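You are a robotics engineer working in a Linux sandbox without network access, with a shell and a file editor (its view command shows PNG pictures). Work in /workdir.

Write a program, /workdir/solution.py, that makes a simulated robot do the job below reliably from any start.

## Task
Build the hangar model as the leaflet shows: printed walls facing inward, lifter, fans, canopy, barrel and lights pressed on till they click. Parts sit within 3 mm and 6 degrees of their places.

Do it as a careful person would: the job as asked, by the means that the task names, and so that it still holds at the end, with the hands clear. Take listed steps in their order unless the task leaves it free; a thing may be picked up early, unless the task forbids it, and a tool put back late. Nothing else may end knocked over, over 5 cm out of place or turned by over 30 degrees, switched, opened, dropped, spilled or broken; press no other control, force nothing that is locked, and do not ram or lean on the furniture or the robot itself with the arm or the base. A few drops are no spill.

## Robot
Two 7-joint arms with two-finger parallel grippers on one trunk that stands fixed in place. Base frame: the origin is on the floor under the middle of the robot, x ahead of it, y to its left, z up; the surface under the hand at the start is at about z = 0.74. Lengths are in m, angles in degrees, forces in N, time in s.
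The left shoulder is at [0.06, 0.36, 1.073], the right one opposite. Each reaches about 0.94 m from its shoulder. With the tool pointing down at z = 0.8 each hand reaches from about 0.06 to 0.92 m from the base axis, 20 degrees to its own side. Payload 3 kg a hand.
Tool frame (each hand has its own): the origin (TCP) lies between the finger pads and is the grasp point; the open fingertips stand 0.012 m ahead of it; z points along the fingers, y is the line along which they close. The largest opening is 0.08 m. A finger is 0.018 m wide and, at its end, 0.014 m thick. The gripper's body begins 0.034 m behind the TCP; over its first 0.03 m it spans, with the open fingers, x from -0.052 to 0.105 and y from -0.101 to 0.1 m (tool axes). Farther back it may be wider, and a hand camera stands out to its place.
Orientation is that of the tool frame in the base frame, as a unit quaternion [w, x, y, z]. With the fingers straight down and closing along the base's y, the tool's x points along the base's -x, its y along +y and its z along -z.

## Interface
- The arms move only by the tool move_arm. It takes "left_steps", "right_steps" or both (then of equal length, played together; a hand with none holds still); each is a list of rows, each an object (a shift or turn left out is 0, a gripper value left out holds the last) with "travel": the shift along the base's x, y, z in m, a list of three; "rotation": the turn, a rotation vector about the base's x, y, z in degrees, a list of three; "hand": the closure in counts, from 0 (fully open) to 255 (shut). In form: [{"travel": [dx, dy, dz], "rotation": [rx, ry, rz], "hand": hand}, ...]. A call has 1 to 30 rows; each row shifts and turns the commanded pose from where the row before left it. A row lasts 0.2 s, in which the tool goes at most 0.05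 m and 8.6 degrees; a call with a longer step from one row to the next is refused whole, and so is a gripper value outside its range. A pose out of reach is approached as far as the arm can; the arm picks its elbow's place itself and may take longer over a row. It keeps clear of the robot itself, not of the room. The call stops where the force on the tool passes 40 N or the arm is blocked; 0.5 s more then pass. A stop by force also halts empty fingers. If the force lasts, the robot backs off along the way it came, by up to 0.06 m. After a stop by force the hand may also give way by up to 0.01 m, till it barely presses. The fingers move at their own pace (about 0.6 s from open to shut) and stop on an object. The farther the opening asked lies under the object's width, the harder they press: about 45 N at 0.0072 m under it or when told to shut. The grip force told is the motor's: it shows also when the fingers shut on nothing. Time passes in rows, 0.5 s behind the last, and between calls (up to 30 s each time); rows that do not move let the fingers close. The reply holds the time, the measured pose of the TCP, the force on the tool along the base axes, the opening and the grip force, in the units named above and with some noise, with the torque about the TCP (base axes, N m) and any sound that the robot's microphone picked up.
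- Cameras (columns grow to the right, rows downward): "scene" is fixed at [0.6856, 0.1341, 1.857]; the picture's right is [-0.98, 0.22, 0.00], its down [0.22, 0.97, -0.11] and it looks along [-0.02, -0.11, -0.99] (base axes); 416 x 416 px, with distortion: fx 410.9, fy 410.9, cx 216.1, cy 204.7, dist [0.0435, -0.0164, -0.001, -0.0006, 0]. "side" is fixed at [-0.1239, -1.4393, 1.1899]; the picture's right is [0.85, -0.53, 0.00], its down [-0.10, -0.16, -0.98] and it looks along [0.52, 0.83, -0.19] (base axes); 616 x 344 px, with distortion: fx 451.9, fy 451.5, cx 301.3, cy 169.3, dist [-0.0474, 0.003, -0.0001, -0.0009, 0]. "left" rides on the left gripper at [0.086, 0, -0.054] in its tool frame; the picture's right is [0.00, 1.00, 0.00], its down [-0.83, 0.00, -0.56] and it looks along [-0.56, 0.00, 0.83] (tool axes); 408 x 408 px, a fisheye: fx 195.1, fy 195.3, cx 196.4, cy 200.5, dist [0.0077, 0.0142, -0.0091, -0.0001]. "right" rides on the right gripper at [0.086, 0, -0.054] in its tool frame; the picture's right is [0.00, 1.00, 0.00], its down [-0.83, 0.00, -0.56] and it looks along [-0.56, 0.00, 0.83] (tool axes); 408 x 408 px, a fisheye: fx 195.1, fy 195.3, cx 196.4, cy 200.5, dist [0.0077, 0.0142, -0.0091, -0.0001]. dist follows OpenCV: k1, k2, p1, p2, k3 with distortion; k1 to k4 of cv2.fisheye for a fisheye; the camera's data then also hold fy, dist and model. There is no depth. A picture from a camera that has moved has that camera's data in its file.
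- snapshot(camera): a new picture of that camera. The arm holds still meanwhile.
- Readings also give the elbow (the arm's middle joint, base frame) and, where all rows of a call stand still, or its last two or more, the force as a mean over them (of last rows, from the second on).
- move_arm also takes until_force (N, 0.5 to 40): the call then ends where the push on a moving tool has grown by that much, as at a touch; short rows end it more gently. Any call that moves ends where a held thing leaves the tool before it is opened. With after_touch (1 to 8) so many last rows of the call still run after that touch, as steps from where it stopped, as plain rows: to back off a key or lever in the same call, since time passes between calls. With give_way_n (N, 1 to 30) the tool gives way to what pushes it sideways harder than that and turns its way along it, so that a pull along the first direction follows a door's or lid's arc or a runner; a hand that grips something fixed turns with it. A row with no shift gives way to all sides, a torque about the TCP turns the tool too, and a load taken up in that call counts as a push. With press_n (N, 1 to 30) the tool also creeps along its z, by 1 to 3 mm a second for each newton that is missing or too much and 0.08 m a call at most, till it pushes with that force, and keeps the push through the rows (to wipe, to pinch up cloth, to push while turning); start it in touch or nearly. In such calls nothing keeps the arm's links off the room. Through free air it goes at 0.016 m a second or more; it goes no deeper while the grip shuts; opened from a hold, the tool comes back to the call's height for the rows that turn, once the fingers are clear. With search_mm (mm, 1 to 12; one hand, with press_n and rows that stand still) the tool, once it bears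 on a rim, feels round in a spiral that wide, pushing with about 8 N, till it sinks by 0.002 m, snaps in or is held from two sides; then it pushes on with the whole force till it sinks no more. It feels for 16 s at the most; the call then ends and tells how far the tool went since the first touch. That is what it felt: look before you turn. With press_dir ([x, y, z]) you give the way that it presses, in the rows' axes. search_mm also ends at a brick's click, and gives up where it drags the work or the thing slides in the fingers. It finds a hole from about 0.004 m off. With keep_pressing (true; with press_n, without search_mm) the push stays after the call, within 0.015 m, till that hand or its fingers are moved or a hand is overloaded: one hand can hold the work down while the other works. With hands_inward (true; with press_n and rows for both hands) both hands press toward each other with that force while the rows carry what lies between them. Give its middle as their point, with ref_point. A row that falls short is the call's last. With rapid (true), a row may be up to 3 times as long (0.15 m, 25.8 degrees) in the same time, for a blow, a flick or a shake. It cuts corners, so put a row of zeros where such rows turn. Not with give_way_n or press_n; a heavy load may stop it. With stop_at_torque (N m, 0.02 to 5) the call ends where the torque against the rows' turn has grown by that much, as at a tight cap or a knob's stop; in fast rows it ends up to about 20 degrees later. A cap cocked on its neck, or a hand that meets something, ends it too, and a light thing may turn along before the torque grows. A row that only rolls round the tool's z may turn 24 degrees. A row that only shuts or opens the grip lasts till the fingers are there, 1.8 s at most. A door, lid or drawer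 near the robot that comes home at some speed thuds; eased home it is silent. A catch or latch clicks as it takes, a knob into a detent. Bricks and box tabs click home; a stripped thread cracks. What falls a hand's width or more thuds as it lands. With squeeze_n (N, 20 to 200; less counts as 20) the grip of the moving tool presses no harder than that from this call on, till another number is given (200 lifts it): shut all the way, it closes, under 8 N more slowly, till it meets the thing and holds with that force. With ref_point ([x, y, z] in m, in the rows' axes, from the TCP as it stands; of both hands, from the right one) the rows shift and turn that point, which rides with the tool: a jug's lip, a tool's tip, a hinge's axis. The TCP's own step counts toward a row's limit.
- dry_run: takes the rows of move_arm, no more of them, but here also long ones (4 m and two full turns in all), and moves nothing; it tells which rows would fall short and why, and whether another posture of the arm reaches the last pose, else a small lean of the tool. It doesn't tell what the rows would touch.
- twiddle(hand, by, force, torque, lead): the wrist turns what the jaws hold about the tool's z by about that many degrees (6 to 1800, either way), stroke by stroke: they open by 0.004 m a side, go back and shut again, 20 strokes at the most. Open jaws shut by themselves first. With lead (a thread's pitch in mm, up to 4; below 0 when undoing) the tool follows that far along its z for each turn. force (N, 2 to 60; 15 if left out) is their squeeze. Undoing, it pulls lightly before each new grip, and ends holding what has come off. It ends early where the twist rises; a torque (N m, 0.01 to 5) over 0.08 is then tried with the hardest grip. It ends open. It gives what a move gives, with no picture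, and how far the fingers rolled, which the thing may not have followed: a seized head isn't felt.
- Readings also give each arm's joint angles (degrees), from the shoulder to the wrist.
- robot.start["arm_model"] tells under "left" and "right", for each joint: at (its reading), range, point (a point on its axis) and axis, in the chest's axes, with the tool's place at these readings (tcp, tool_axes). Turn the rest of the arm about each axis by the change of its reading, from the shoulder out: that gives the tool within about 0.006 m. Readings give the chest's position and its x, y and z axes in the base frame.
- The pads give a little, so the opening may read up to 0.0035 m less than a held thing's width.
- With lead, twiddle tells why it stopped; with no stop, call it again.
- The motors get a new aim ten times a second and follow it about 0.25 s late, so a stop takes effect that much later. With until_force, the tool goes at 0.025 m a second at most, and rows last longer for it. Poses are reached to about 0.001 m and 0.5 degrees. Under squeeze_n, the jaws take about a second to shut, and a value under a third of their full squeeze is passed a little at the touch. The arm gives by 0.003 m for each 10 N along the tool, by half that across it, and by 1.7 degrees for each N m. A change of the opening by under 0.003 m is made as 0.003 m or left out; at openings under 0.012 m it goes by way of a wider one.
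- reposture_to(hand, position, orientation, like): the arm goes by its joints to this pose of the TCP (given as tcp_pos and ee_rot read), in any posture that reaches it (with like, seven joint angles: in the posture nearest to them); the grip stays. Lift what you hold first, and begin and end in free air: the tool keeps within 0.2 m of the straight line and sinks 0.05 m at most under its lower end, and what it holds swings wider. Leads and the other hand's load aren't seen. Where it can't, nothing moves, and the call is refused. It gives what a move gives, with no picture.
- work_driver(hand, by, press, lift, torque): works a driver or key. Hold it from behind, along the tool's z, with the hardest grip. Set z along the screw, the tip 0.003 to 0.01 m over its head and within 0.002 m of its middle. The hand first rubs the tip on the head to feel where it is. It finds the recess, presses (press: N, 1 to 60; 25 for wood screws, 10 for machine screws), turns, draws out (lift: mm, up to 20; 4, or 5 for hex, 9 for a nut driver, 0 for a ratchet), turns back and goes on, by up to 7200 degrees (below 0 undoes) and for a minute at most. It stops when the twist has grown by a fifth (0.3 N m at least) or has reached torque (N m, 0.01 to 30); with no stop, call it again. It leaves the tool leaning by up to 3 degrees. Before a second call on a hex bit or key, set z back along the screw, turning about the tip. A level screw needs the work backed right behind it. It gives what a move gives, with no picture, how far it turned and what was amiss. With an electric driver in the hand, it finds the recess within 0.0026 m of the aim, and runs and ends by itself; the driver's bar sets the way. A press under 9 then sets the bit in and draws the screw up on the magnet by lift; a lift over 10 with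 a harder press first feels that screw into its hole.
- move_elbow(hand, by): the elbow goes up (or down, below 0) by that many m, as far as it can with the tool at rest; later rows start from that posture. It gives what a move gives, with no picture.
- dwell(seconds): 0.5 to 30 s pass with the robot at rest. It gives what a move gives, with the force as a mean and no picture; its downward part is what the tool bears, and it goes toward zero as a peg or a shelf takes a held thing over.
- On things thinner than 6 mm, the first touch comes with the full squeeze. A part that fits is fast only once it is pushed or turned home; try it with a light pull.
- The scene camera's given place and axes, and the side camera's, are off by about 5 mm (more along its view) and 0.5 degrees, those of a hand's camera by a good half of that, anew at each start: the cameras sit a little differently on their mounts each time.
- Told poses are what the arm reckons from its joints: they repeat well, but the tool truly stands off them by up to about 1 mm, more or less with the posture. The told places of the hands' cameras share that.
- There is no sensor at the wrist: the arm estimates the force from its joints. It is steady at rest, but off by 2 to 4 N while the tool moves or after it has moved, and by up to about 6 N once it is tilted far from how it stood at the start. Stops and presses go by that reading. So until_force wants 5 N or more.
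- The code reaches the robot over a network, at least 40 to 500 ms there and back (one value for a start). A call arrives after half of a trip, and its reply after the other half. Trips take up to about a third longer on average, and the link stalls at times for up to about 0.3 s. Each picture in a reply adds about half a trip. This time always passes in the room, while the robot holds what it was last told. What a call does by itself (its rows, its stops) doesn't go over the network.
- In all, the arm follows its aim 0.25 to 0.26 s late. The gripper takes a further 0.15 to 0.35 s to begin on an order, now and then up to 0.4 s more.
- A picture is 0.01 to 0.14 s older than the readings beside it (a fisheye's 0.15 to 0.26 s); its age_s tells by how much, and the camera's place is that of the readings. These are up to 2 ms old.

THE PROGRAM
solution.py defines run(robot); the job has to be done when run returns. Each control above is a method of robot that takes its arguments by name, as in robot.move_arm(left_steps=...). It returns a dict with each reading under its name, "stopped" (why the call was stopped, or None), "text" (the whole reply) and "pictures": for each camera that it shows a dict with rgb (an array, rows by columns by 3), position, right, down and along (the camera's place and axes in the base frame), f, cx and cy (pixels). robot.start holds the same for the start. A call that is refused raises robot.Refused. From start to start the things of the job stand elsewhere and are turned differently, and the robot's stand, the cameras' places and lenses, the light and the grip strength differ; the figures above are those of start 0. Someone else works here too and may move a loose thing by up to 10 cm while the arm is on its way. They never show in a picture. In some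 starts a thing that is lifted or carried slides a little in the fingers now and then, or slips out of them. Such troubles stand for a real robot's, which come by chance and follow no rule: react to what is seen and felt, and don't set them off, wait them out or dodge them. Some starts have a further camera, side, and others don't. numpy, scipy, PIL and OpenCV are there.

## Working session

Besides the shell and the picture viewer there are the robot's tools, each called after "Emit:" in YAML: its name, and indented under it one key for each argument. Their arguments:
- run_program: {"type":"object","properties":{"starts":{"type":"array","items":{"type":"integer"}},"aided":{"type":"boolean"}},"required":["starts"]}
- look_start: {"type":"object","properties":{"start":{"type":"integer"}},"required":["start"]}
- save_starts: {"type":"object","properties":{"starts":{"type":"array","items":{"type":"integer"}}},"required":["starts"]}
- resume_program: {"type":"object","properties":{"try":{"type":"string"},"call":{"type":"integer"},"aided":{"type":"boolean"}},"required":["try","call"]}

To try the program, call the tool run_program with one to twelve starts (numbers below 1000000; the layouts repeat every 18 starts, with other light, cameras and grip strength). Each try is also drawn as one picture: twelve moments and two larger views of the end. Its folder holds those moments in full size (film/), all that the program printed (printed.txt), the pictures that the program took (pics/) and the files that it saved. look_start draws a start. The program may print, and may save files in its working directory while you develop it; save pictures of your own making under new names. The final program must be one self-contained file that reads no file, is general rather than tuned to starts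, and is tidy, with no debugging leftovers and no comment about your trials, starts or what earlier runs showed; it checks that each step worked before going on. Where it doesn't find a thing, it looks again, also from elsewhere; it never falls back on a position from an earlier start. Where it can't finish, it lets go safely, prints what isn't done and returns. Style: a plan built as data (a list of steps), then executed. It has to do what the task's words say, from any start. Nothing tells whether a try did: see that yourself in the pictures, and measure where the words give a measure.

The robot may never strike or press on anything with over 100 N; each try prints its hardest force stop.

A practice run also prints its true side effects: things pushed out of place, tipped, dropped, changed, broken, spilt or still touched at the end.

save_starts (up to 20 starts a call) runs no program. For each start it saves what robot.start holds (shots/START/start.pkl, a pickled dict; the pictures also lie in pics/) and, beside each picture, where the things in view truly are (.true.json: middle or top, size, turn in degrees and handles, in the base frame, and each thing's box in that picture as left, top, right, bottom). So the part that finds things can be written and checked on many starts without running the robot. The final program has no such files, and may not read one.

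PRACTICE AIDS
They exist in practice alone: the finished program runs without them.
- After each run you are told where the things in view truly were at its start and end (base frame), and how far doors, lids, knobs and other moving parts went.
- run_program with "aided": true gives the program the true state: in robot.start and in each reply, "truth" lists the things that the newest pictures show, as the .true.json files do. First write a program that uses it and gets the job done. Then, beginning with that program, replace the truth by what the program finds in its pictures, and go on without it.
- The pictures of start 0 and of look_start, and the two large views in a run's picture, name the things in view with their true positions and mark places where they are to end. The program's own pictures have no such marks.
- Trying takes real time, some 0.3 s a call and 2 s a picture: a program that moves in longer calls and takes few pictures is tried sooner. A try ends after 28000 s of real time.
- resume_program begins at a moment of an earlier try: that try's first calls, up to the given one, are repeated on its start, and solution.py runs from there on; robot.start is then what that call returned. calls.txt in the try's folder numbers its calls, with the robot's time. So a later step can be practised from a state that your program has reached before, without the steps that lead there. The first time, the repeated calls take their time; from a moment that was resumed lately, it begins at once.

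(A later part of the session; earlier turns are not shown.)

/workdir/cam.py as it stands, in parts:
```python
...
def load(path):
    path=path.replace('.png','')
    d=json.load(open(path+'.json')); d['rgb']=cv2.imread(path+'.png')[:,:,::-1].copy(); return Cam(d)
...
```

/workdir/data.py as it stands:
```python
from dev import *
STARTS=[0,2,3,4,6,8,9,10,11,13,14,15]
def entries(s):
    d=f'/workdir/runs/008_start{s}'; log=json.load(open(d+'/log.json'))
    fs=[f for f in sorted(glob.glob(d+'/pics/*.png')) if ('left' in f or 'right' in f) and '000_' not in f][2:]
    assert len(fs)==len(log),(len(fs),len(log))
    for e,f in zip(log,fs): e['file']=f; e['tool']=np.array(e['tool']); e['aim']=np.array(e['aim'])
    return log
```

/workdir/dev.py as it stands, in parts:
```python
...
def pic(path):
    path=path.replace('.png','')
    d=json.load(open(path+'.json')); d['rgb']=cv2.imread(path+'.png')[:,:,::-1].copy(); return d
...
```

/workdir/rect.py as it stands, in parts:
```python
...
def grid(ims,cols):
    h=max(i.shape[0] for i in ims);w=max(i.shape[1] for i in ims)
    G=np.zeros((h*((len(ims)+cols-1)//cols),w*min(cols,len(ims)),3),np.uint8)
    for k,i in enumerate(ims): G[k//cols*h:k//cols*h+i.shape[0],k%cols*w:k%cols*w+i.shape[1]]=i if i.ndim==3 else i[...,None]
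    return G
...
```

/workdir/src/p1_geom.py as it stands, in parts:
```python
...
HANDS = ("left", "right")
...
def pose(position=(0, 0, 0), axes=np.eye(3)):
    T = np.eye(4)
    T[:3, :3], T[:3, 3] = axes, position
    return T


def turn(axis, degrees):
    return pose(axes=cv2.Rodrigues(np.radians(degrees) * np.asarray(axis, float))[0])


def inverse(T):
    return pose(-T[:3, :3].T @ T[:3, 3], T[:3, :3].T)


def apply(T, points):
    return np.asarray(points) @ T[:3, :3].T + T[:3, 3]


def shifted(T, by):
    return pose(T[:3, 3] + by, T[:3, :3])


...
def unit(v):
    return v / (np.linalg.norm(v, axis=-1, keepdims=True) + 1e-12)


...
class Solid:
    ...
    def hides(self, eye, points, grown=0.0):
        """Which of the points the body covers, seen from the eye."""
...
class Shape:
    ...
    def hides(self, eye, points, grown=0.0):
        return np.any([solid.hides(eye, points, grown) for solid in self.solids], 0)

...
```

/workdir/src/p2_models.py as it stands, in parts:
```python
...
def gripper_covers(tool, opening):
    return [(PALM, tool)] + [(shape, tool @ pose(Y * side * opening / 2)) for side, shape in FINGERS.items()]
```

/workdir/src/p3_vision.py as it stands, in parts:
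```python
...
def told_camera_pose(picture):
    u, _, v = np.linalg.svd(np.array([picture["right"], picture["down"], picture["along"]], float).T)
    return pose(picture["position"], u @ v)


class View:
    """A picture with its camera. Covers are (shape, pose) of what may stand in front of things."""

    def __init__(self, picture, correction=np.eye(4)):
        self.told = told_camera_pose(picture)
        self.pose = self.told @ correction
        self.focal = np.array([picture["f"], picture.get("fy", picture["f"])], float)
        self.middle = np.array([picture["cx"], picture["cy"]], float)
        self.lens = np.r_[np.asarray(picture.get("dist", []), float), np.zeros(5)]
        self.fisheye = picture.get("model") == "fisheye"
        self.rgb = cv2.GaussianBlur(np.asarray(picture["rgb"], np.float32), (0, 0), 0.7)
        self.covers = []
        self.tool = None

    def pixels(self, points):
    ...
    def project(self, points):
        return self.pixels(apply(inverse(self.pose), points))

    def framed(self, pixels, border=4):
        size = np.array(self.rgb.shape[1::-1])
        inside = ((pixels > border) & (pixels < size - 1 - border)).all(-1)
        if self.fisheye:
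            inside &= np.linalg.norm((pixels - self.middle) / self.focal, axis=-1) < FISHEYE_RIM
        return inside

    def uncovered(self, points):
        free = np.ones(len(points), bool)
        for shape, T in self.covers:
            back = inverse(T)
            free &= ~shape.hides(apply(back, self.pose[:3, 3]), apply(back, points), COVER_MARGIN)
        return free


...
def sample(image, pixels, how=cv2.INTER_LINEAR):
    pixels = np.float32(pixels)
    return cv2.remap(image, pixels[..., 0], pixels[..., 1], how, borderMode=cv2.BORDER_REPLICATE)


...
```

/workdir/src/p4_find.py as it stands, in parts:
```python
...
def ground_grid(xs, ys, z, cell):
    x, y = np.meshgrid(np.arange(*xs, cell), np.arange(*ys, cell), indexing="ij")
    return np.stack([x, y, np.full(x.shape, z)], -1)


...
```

```bash
cd /workdir; python3 - <<'E'
s=open('/workdir/src/p3_vision.py').read()
s=s.replace('''    def __init__(self, picture, correction=np.eye(4)):
        self.told = told_camera_pose(picture)
        self.pose = self.told @ correction
''','''    def __init__(self, picture, tool, mount, opening=0.08):
        self.tool, self.pose = tool, tool @ mount
''').replace('''        self.covers = []
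        self.tool = None
''','''        self.covers = gripper_covers(tool, opening)
''')
open('/workdir/src/p3_vision.py','w').write(s)
E
cat >> data.py <<'E'
import pickle,tt
CAL=pickle.load(open('/workdir/v/cal.pkl','rb'))
def views(s):
    out=[]
    for e in entries(s):
        v=View(pic(e['file']),e['tool'],CAL[s,e['hand']][0]); v.tag=e['tag']; v.hand=e['hand']; v.file=e['file']; out.append(v)
    return out
def truths(s):
    out={}
    for e in entries(s):
        for t in e['truth'] or []:
            if 'centre' in t: out[(t['name'],)+tuple(t['centre'])]=t
    return list(out.values())
NAMES={'grooved pillar':PILLAR,'door wall panel':DOOR_WALL,'pipe wall panel':PIPE_WALL,'window wall panel':WINDOW_WALL,'corner rail':RAIL,'warning light':LIGHT,'lifter hull':HULL,'cockpit canopy':CANOPY,'fuel barrel':BARREL,'lift fan':FAN,'slotted wall holder':HOLDER}
E
cat > t11.py <<'E'
from data import *
import collections
D=collections.defaultdict(list)
rng=np.random.default_rng(0)
for s in STARTS:
    vs=views(s); B=CAL[s,'right'][1]; tr=truths(s)
    if len(tr)!=16: print(s,collections.Counter(t['name'] for t in tr))
    th=[(NAMES[t['name']],pose(t['centre'][:2]+[t['foot_top_z'][0]])@turn(Z,t['yaw'])) for t in tr if t['name'] in NAMES and t['tilt']==0]
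    th+=[(BASE,B),(MAT,shifted(B,(0,0,-.016)))]
    cs=np.array([t['centre'] for t in tr])
    def vis(v,k,T,P,N):
        eye=v.pose[:3,3]; ok=((unit(eye-P)*unit(N)).sum(1)>.25)&v.framed(v.project(P))&(np.linalg.norm(eye-P,axis=1)<.38)
        P=P[ok]; ok=v.uncovered(P)
        for k2,T2 in th: ok&=~k2.shape.hides(apply(inverse(T2),eye),apply(inverse(T2),P),-1e-4 if T2 is T or k2 in (MAT,HOLDER) else .002)
        return sample(v.rgb,v.project(P[ok])[None])[0] if ok.any() else np.zeros((0,3))
    for h in HANDS:
        m=BASE.shape.paint=='grey'
        ref=np.median(np.vstack([vis(v,BASE,B,apply(B,BASE.shape.skin[m]),BASE.shape.patch[m]@B[:3,:3].T) for v in vs if v.hand==h and v.tag=='cal']),0)
        print(s,h,ref.round(),end='; ')
        for v in [v for v in vs if v.hand==h][:4]+[v for v in vs if v.hand==h][4::2]:
            for k,T in th:
                for p in set(k.shape.paint)-{None}:
                    m=np.flatnonzero(k.shape.paint==p); m=rng.permutation(m)[:120]
                    D[k.name,p].append(vis(v,k,T,apply(T,k.shape.skin[m]),k.shape.patch[m]@T[:3,:3].T)/ref)
            P=np.c_[rng.uniform(.42,.98,400),B[1,3]+rng.uniform(-.55,.55,400),np.full(400,.74)]; L=apply(inverse(B),P)
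            P=P[((abs(L[:,0])>.42)|(L[:,1]<-.17))&(np.linalg.norm(P[:,None]-cs,axis=2).min(1)>.06)]
            D['table','wood'].append(vis(v,None,None,P,P*0+Z)/ref)
print()
D={k:np.vstack(v) for k,v in D.items()}; pickle.dump(D,open('v/col.pkl','wb'))
ims=[]
for k,c in sorted(D.items(),key=lambda a:a[0][::-1]):
    L=np.log(c+.1); f=np.c_[L[:,0]-L[:,1],L[:,2]-L[:,1],L.mean(1)]
    im=np.zeros((200,400,3),np.uint8); col=np.clip(c*130,0,255)[:,::-1]; col=255*(col/255)**.6
    x=np.clip(((f[:,0]+1)*75).astype(int),0,199); y=np.clip(((1-f[:,1])*75).astype(int),0,199); im[y,x]=col
    x2=np.clip(((f[:,2]+2.3)*60).astype(int),0,199)+200; im[y,x2]=col
    im[75,:]=60; im[:,75]=60; im[:,338]=60; im[:,0]=255; im[0]=255
    cv2.putText(im,' '.join(k)+' '+str(np.median(f,0).round(2)),(3,14),0,.45,(0,255,255)); ims.append(im)
cv2.imwrite('v/a.png',grid(ims,4))
E
time python3 t11.py
```

```text
0 Counter({'grooved pillar': 4, 'warning light': 2, 'lift fan': 2, 'door wall panel': 1, 'pipe wall panel': 1, 'window wall panel': 1, 'corner rail': 1, 'lifter hull': 1, 'cockpit canopy': 1, 'fuel barrel': 1, 'slotted wall holder': 1, 'hangar base': 1, 'needle oil bottle': 1, 'yellow paint bottle': 1, 'hangar leaflet': 1, 'small colour cup': 1})
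0 left [115. 105.  92.]; 0 right [106.  96.  85.]; 2 Counter({'grooved pillar': 4, 'warning light': 2, 'lift fan': 2, 'door wall panel': 1, 'pipe wall panel': 1, 'window wall panel': 1, 'corner rail': 1, 'lifter hull': 1, 'cockpit canopy': 1, 'fuel barrel': 1, 'slotted wall holder': 1, 'hangar base': 1, 'needle oil bottle': 1, 'small colour cup': 1, 'hangar leaflet': 1, 'yellow paint bottle': 1})
2 left [99. 97. 89.]; 2 right [105. 103.  96.]; 3 Counter({'grooved pillar': 4, 'warning light': 2, 'lift fan': 2, 'door wall panel': 1, 'pipe wall panel': 1, 'window wall panel': 1, 'corner rail': 1, 'lifter hull': 1, 'cockpit canopy': 1, 'fuel barrel': 1, 'slotted wall holder': 1, 'hangar base': 1, 'needle oil bottle': 1, 'yellow paint bottle': 1})
3 left [107. 108.  99.]; 3 right [88. 89. 82.]; 4 Counter({'grooved pillar': 4, 'warning light': 2, 'lift fan': 2, 'door wall panel': 1, 'pipe wall panel': 1, 'window wall panel': 1, 'corner rail': 1, 'lifter hull': 1, 'cockpit canopy': 1, 'fuel barrel': 1, 'slotted wall holder': 1, 'hangar base': 1, 'needle oil bottle': 1, 'small colour cup': 1, 'yellow paint bottle': 1})
4 left [90. 88. 79.]; 4 right [85. 85. 79.]; 6 Counter({'grooved pillar': 4, 'warning light': 2, 'lift fan': 2, 'door wall panel': 1, 'pipe wall panel': 1, 'window wall panel': 1, 'corner rail': 1, 'lifter hull': 1, 'cockpit canopy': 1, 'fuel barrel': 1, 'slotted wall holder': 1, 'hangar base': 1, 'needle oil bottle': 1, 'yellow paint bottle': 1, 'small colour cup': 1})
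6 left [118. 108.  96.]; 6 right [105.  98.  89.]; 8 Counter({'grooved pillar': 4, 'warning light': 2, 'lift fan': 2, 'door wall panel': 1, 'pipe wall panel': 1, 'window wall panel': 1, 'corner rail': 1, 'lifter hull': 1, 'cockpit canopy': 1, 'fuel barrel': 1, 'slotted wall holder': 1, 'hangar leaflet': 1, 'hangar base': 1, 'needle oil bottle': 1, 'small colour cup': 1, 'yellow paint bottle': 1})
8 left [105. 108. 101.]; 8 right [97. 95. 89.]; 9 Counter({'grooved pillar': 4, 'warning light': 2, 'lift fan': 2, 'door wall panel': 1, 'pipe wall panel': 1, 'window wall panel': 1, 'corner rail': 1, 'lifter hull': 1, 'cockpit canopy': 1, 'fuel barrel': 1, 'slotted wall holder': 1, 'hangar base': 1, 'needle oil bottle': 1, 'yellow paint bottle': 1, 'small colour cup': 1})
9 left [128. 115.  98.]; 9 right [111. 108.  98.]; 10 Counter({'grooved pillar': 4, 'warning light': 2, 'lift fan': 2, 'door wall panel': 1, 'pipe wall panel': 1, 'window wall panel': 1, 'corner rail': 1, 'lifter hull': 1, 'cockpit canopy': 1, 'fuel barrel': 1, 'slotted wall holder': 1, 'hangar base': 1, 'hangar leaflet': 1, 'small colour cup': 1, 'needle oil bottle': 1, 'yellow paint bottle': 1})
10 left [102.  99.  90.]; 10 right [111. 111. 102.]; 11 Counter({'grooved pillar': 4, 'warning light': 2, 'lift fan': 2, 'door wall panel': 1, 'pipe wall panel': 1, 'window wall panel': 1, 'corner rail': 1, 'lifter hull': 1, 'cockpit canopy': 1, 'fuel barrel': 1, 'slotted wall holder': 1, 'hangar base': 1, 'needle oil bottle': 1, 'small colour cup': 1, 'hangar leaflet': 1})
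11 left [120. 116. 103.]; 11 right [116. 110.  99.]; 13 Counter({'grooved pillar': 4, 'warning light': 2, 'lift fan': 2, 'door wall panel': 1, 'pipe wall panel': 1, 'window wall panel': 1, 'corner rail': 1, 'lifter hull': 1, 'cockpit canopy': 1, 'fuel barrel': 1, 'slotted wall holder': 1, 'hangar base': 1, 'needle oil bottle': 1, 'yellow paint bottle': 1})
13 left [94. 98. 94.]; 13 right [106. 100.  93.]; 14 Counter({'grooved pillar': 4, 'warning light': 2, 'lift fan': 2, 'door wall panel': 1, 'pipe wall panel': 1, 'window wall panel': 1, 'corner rail': 1, 'lifter hull': 1, 'cockpit canopy': 1, 'fuel barrel': 1, 'slotted wall holder': 1, 'hangar base': 1, 'hangar leaflet': 1, 'needle oil bottle': 1})
14 left [82. 79. 71.]; 14 right [120. 114. 104.]; 15 Counter({'grooved pillar': 4, 'warning light': 2, 'lift fan': 2, 'door wall panel': 1, 'pipe wall panel': 1, 'window wall panel': 1, 'corner rail': 1, 'lifter hull': 1, 'cockpit canopy': 1, 'fuel barrel': 1, 'slotted wall holder': 1, 'hangar base': 1, 'needle oil bottle': 1, 'small colour cup': 1, 'hangar leaflet': 1, 'yellow paint bottle': 1})
15 left [119. 116. 107.]; 15 right [119. 116. 106.]; 
numpy/_core/fromnumeric.py:3860: RuntimeWarning: Mean of empty slice.
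  return _methods._mean(a, axis=axis, dtype=dtype,
numpy/_core/_methods.py:136: RuntimeWarning: invalid value encountered in divide
  ret = um.true_divide(

real	0m22.533s
user	0m21.665s
sys	0m0.481s
```

View /workdir/v/a.png

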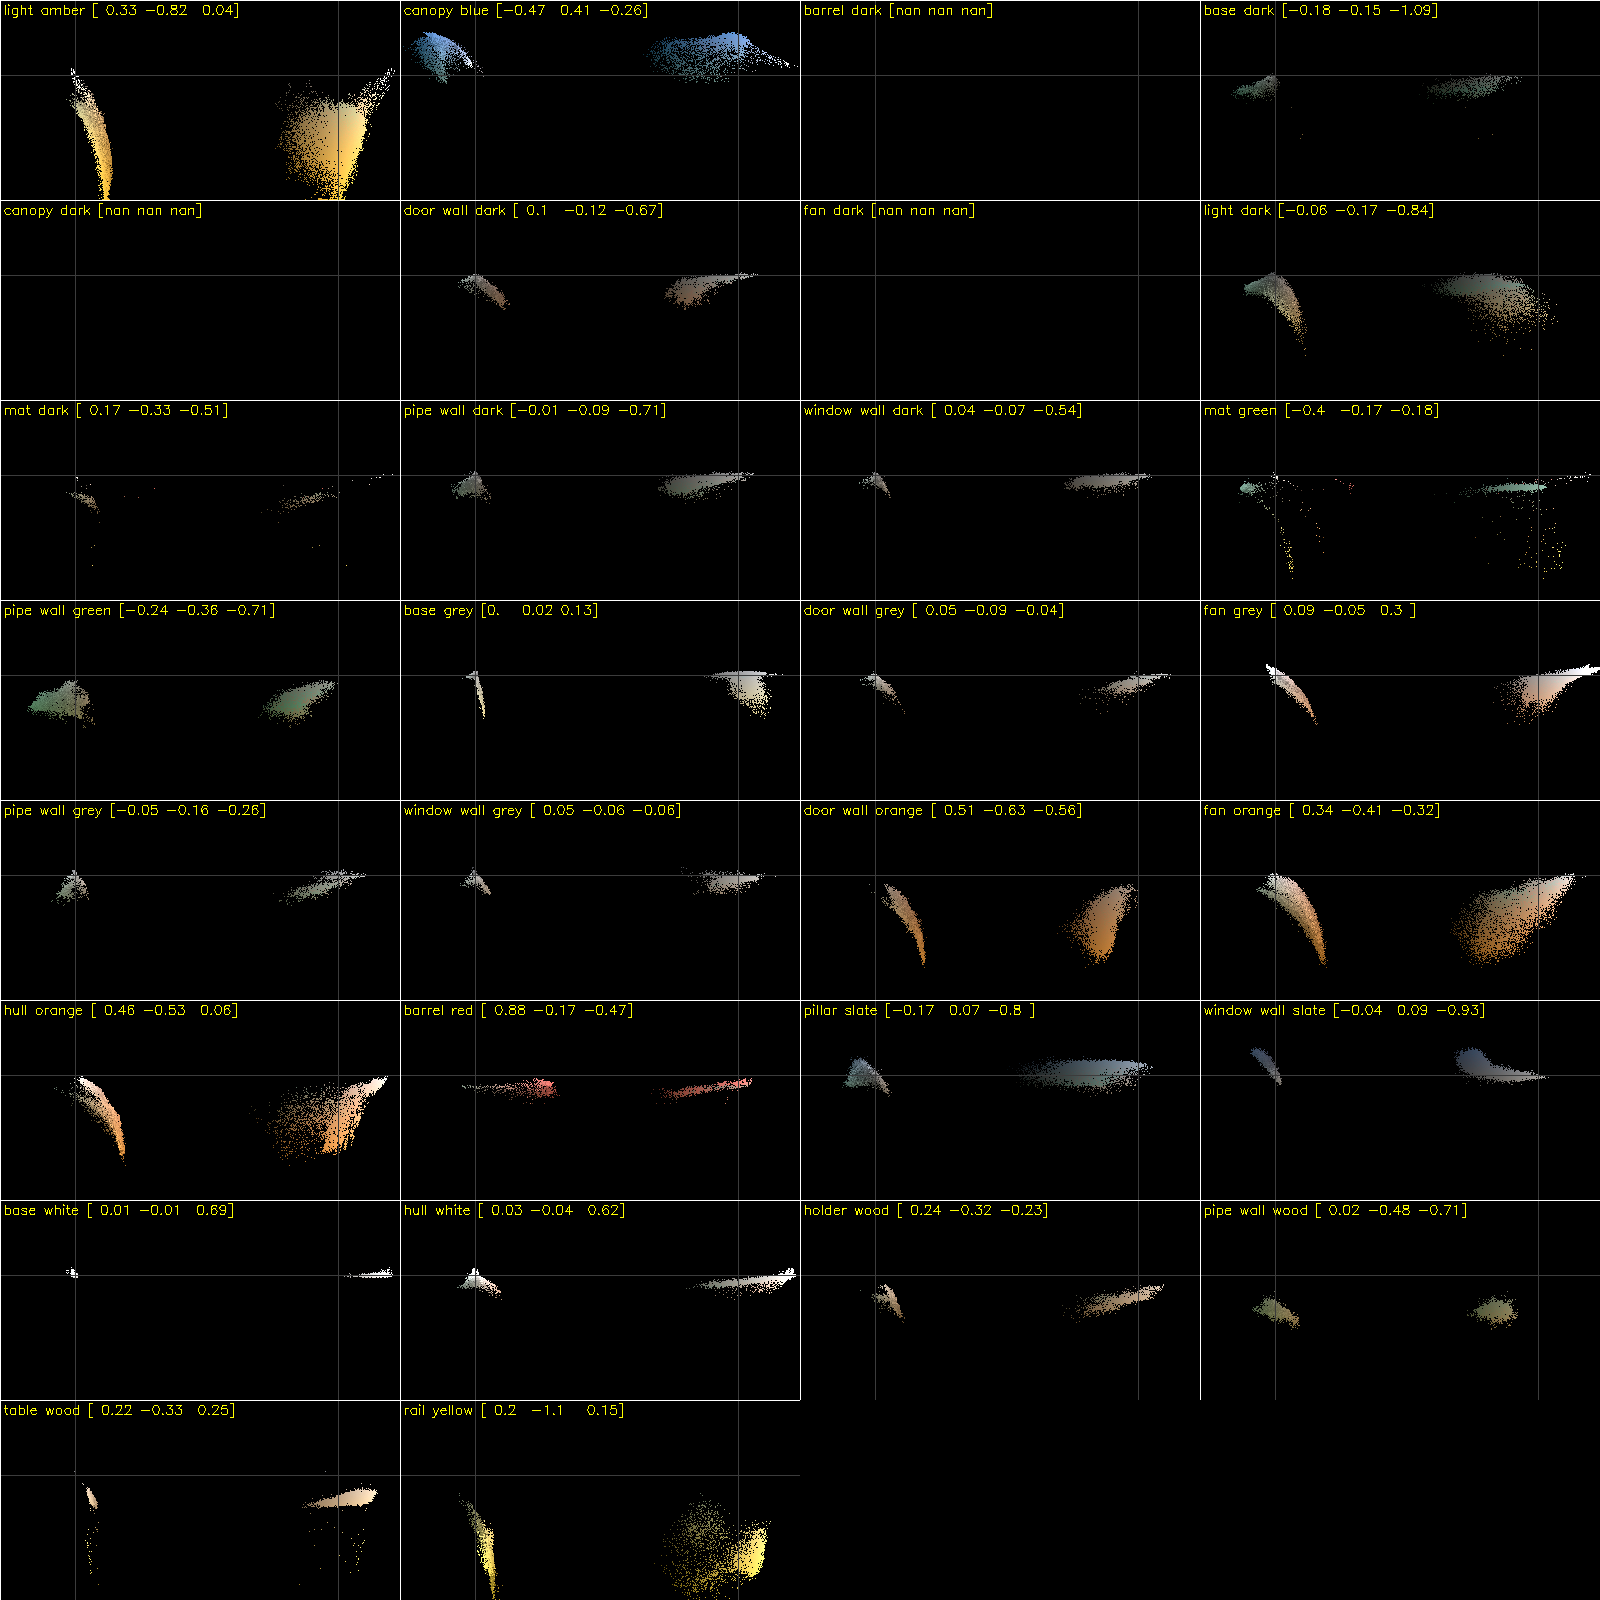

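```bash
cd /workdir; cat > t12.py <<'E'
from data import *
ims=[]
for s in (0,10,13):
    vs=[v for v in views(s) if v.tag=='survey']
    print([t for t in truths(s) if 'leaflet' in t['name'] or 'base' in t['name']])
    g=ground_grid((.2,1.4),(-.9,.9),.74,.004); acc=0;ws=1e-9
    for v in vs:
        px=v.project(g); w=v.framed(px)*v.uncovered(g.reshape(-1,3)).reshape(g.shape[:2])/np.linalg.norm(g-v.pose[:3,3],axis=-1)**8
        acc=acc+sample(v.rgb,px)*w[...,None]; ws=ws+w
    im=gam((acc/ws[...,None])[::-1,::-1,::-1]).copy()
    for y in np.arange(-.8,.81,.2): cv2.putText(im,'%.1f'%y,(int((.9-y)/.004)-10,295),0,.35,(0,255,255)); im[275:283,int((.9-y)/.004)]=255
    for x in np.arange(.4,1.3,.2): cv2.putText(im,'%.1f'%x,(0,int((1.4-x)/.004)+4),0,.35,(0,255,255))
    ims.append(im)
cv2.imwrite('v/a.png',grid(ims,3))
E
python3 t12.py
```

```text
[{'name': 'hangar base', 'centre': [0.713, 0.06, 0.802], 'size': [0.24, 0.17, 0.105], 'yaw': -90.0, 'tilt': 0, 'foot_top_z': [0.75, 0.855]}, {'name': 'hangar leaflet', 'centre': [0.983, 0.06, 0.873], 'size': [0.42, 0.193, 0.265], 'yaw': -90.0, 'tilt': 0, 'foot_top_z': [0.74, 1.005]}]
[{'name': 'hangar base', 'centre': [0.663, -0.09, 0.802], 'size': [0.24, 0.17, 0.105], 'yaw': -90.0, 'tilt': 0, 'foot_top_z': [0.75, 0.855]}, {'name': 'hangar leaflet', 'centre': [0.933, -0.09, 0.873], 'size': [0.42, 0.193, 0.265], 'yaw': -90.0, 'tilt': 0, 'foot_top_z': [0.74, 1.005]}]
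[{'name': 'hangar base', 'centre': [0.763, 0.01, 0.802], 'size': [0.24, 0.17, 0.105], 'yaw': -90.0, 'tilt': 0, 'foot_top_z': [0.75, 0.855]}]
```

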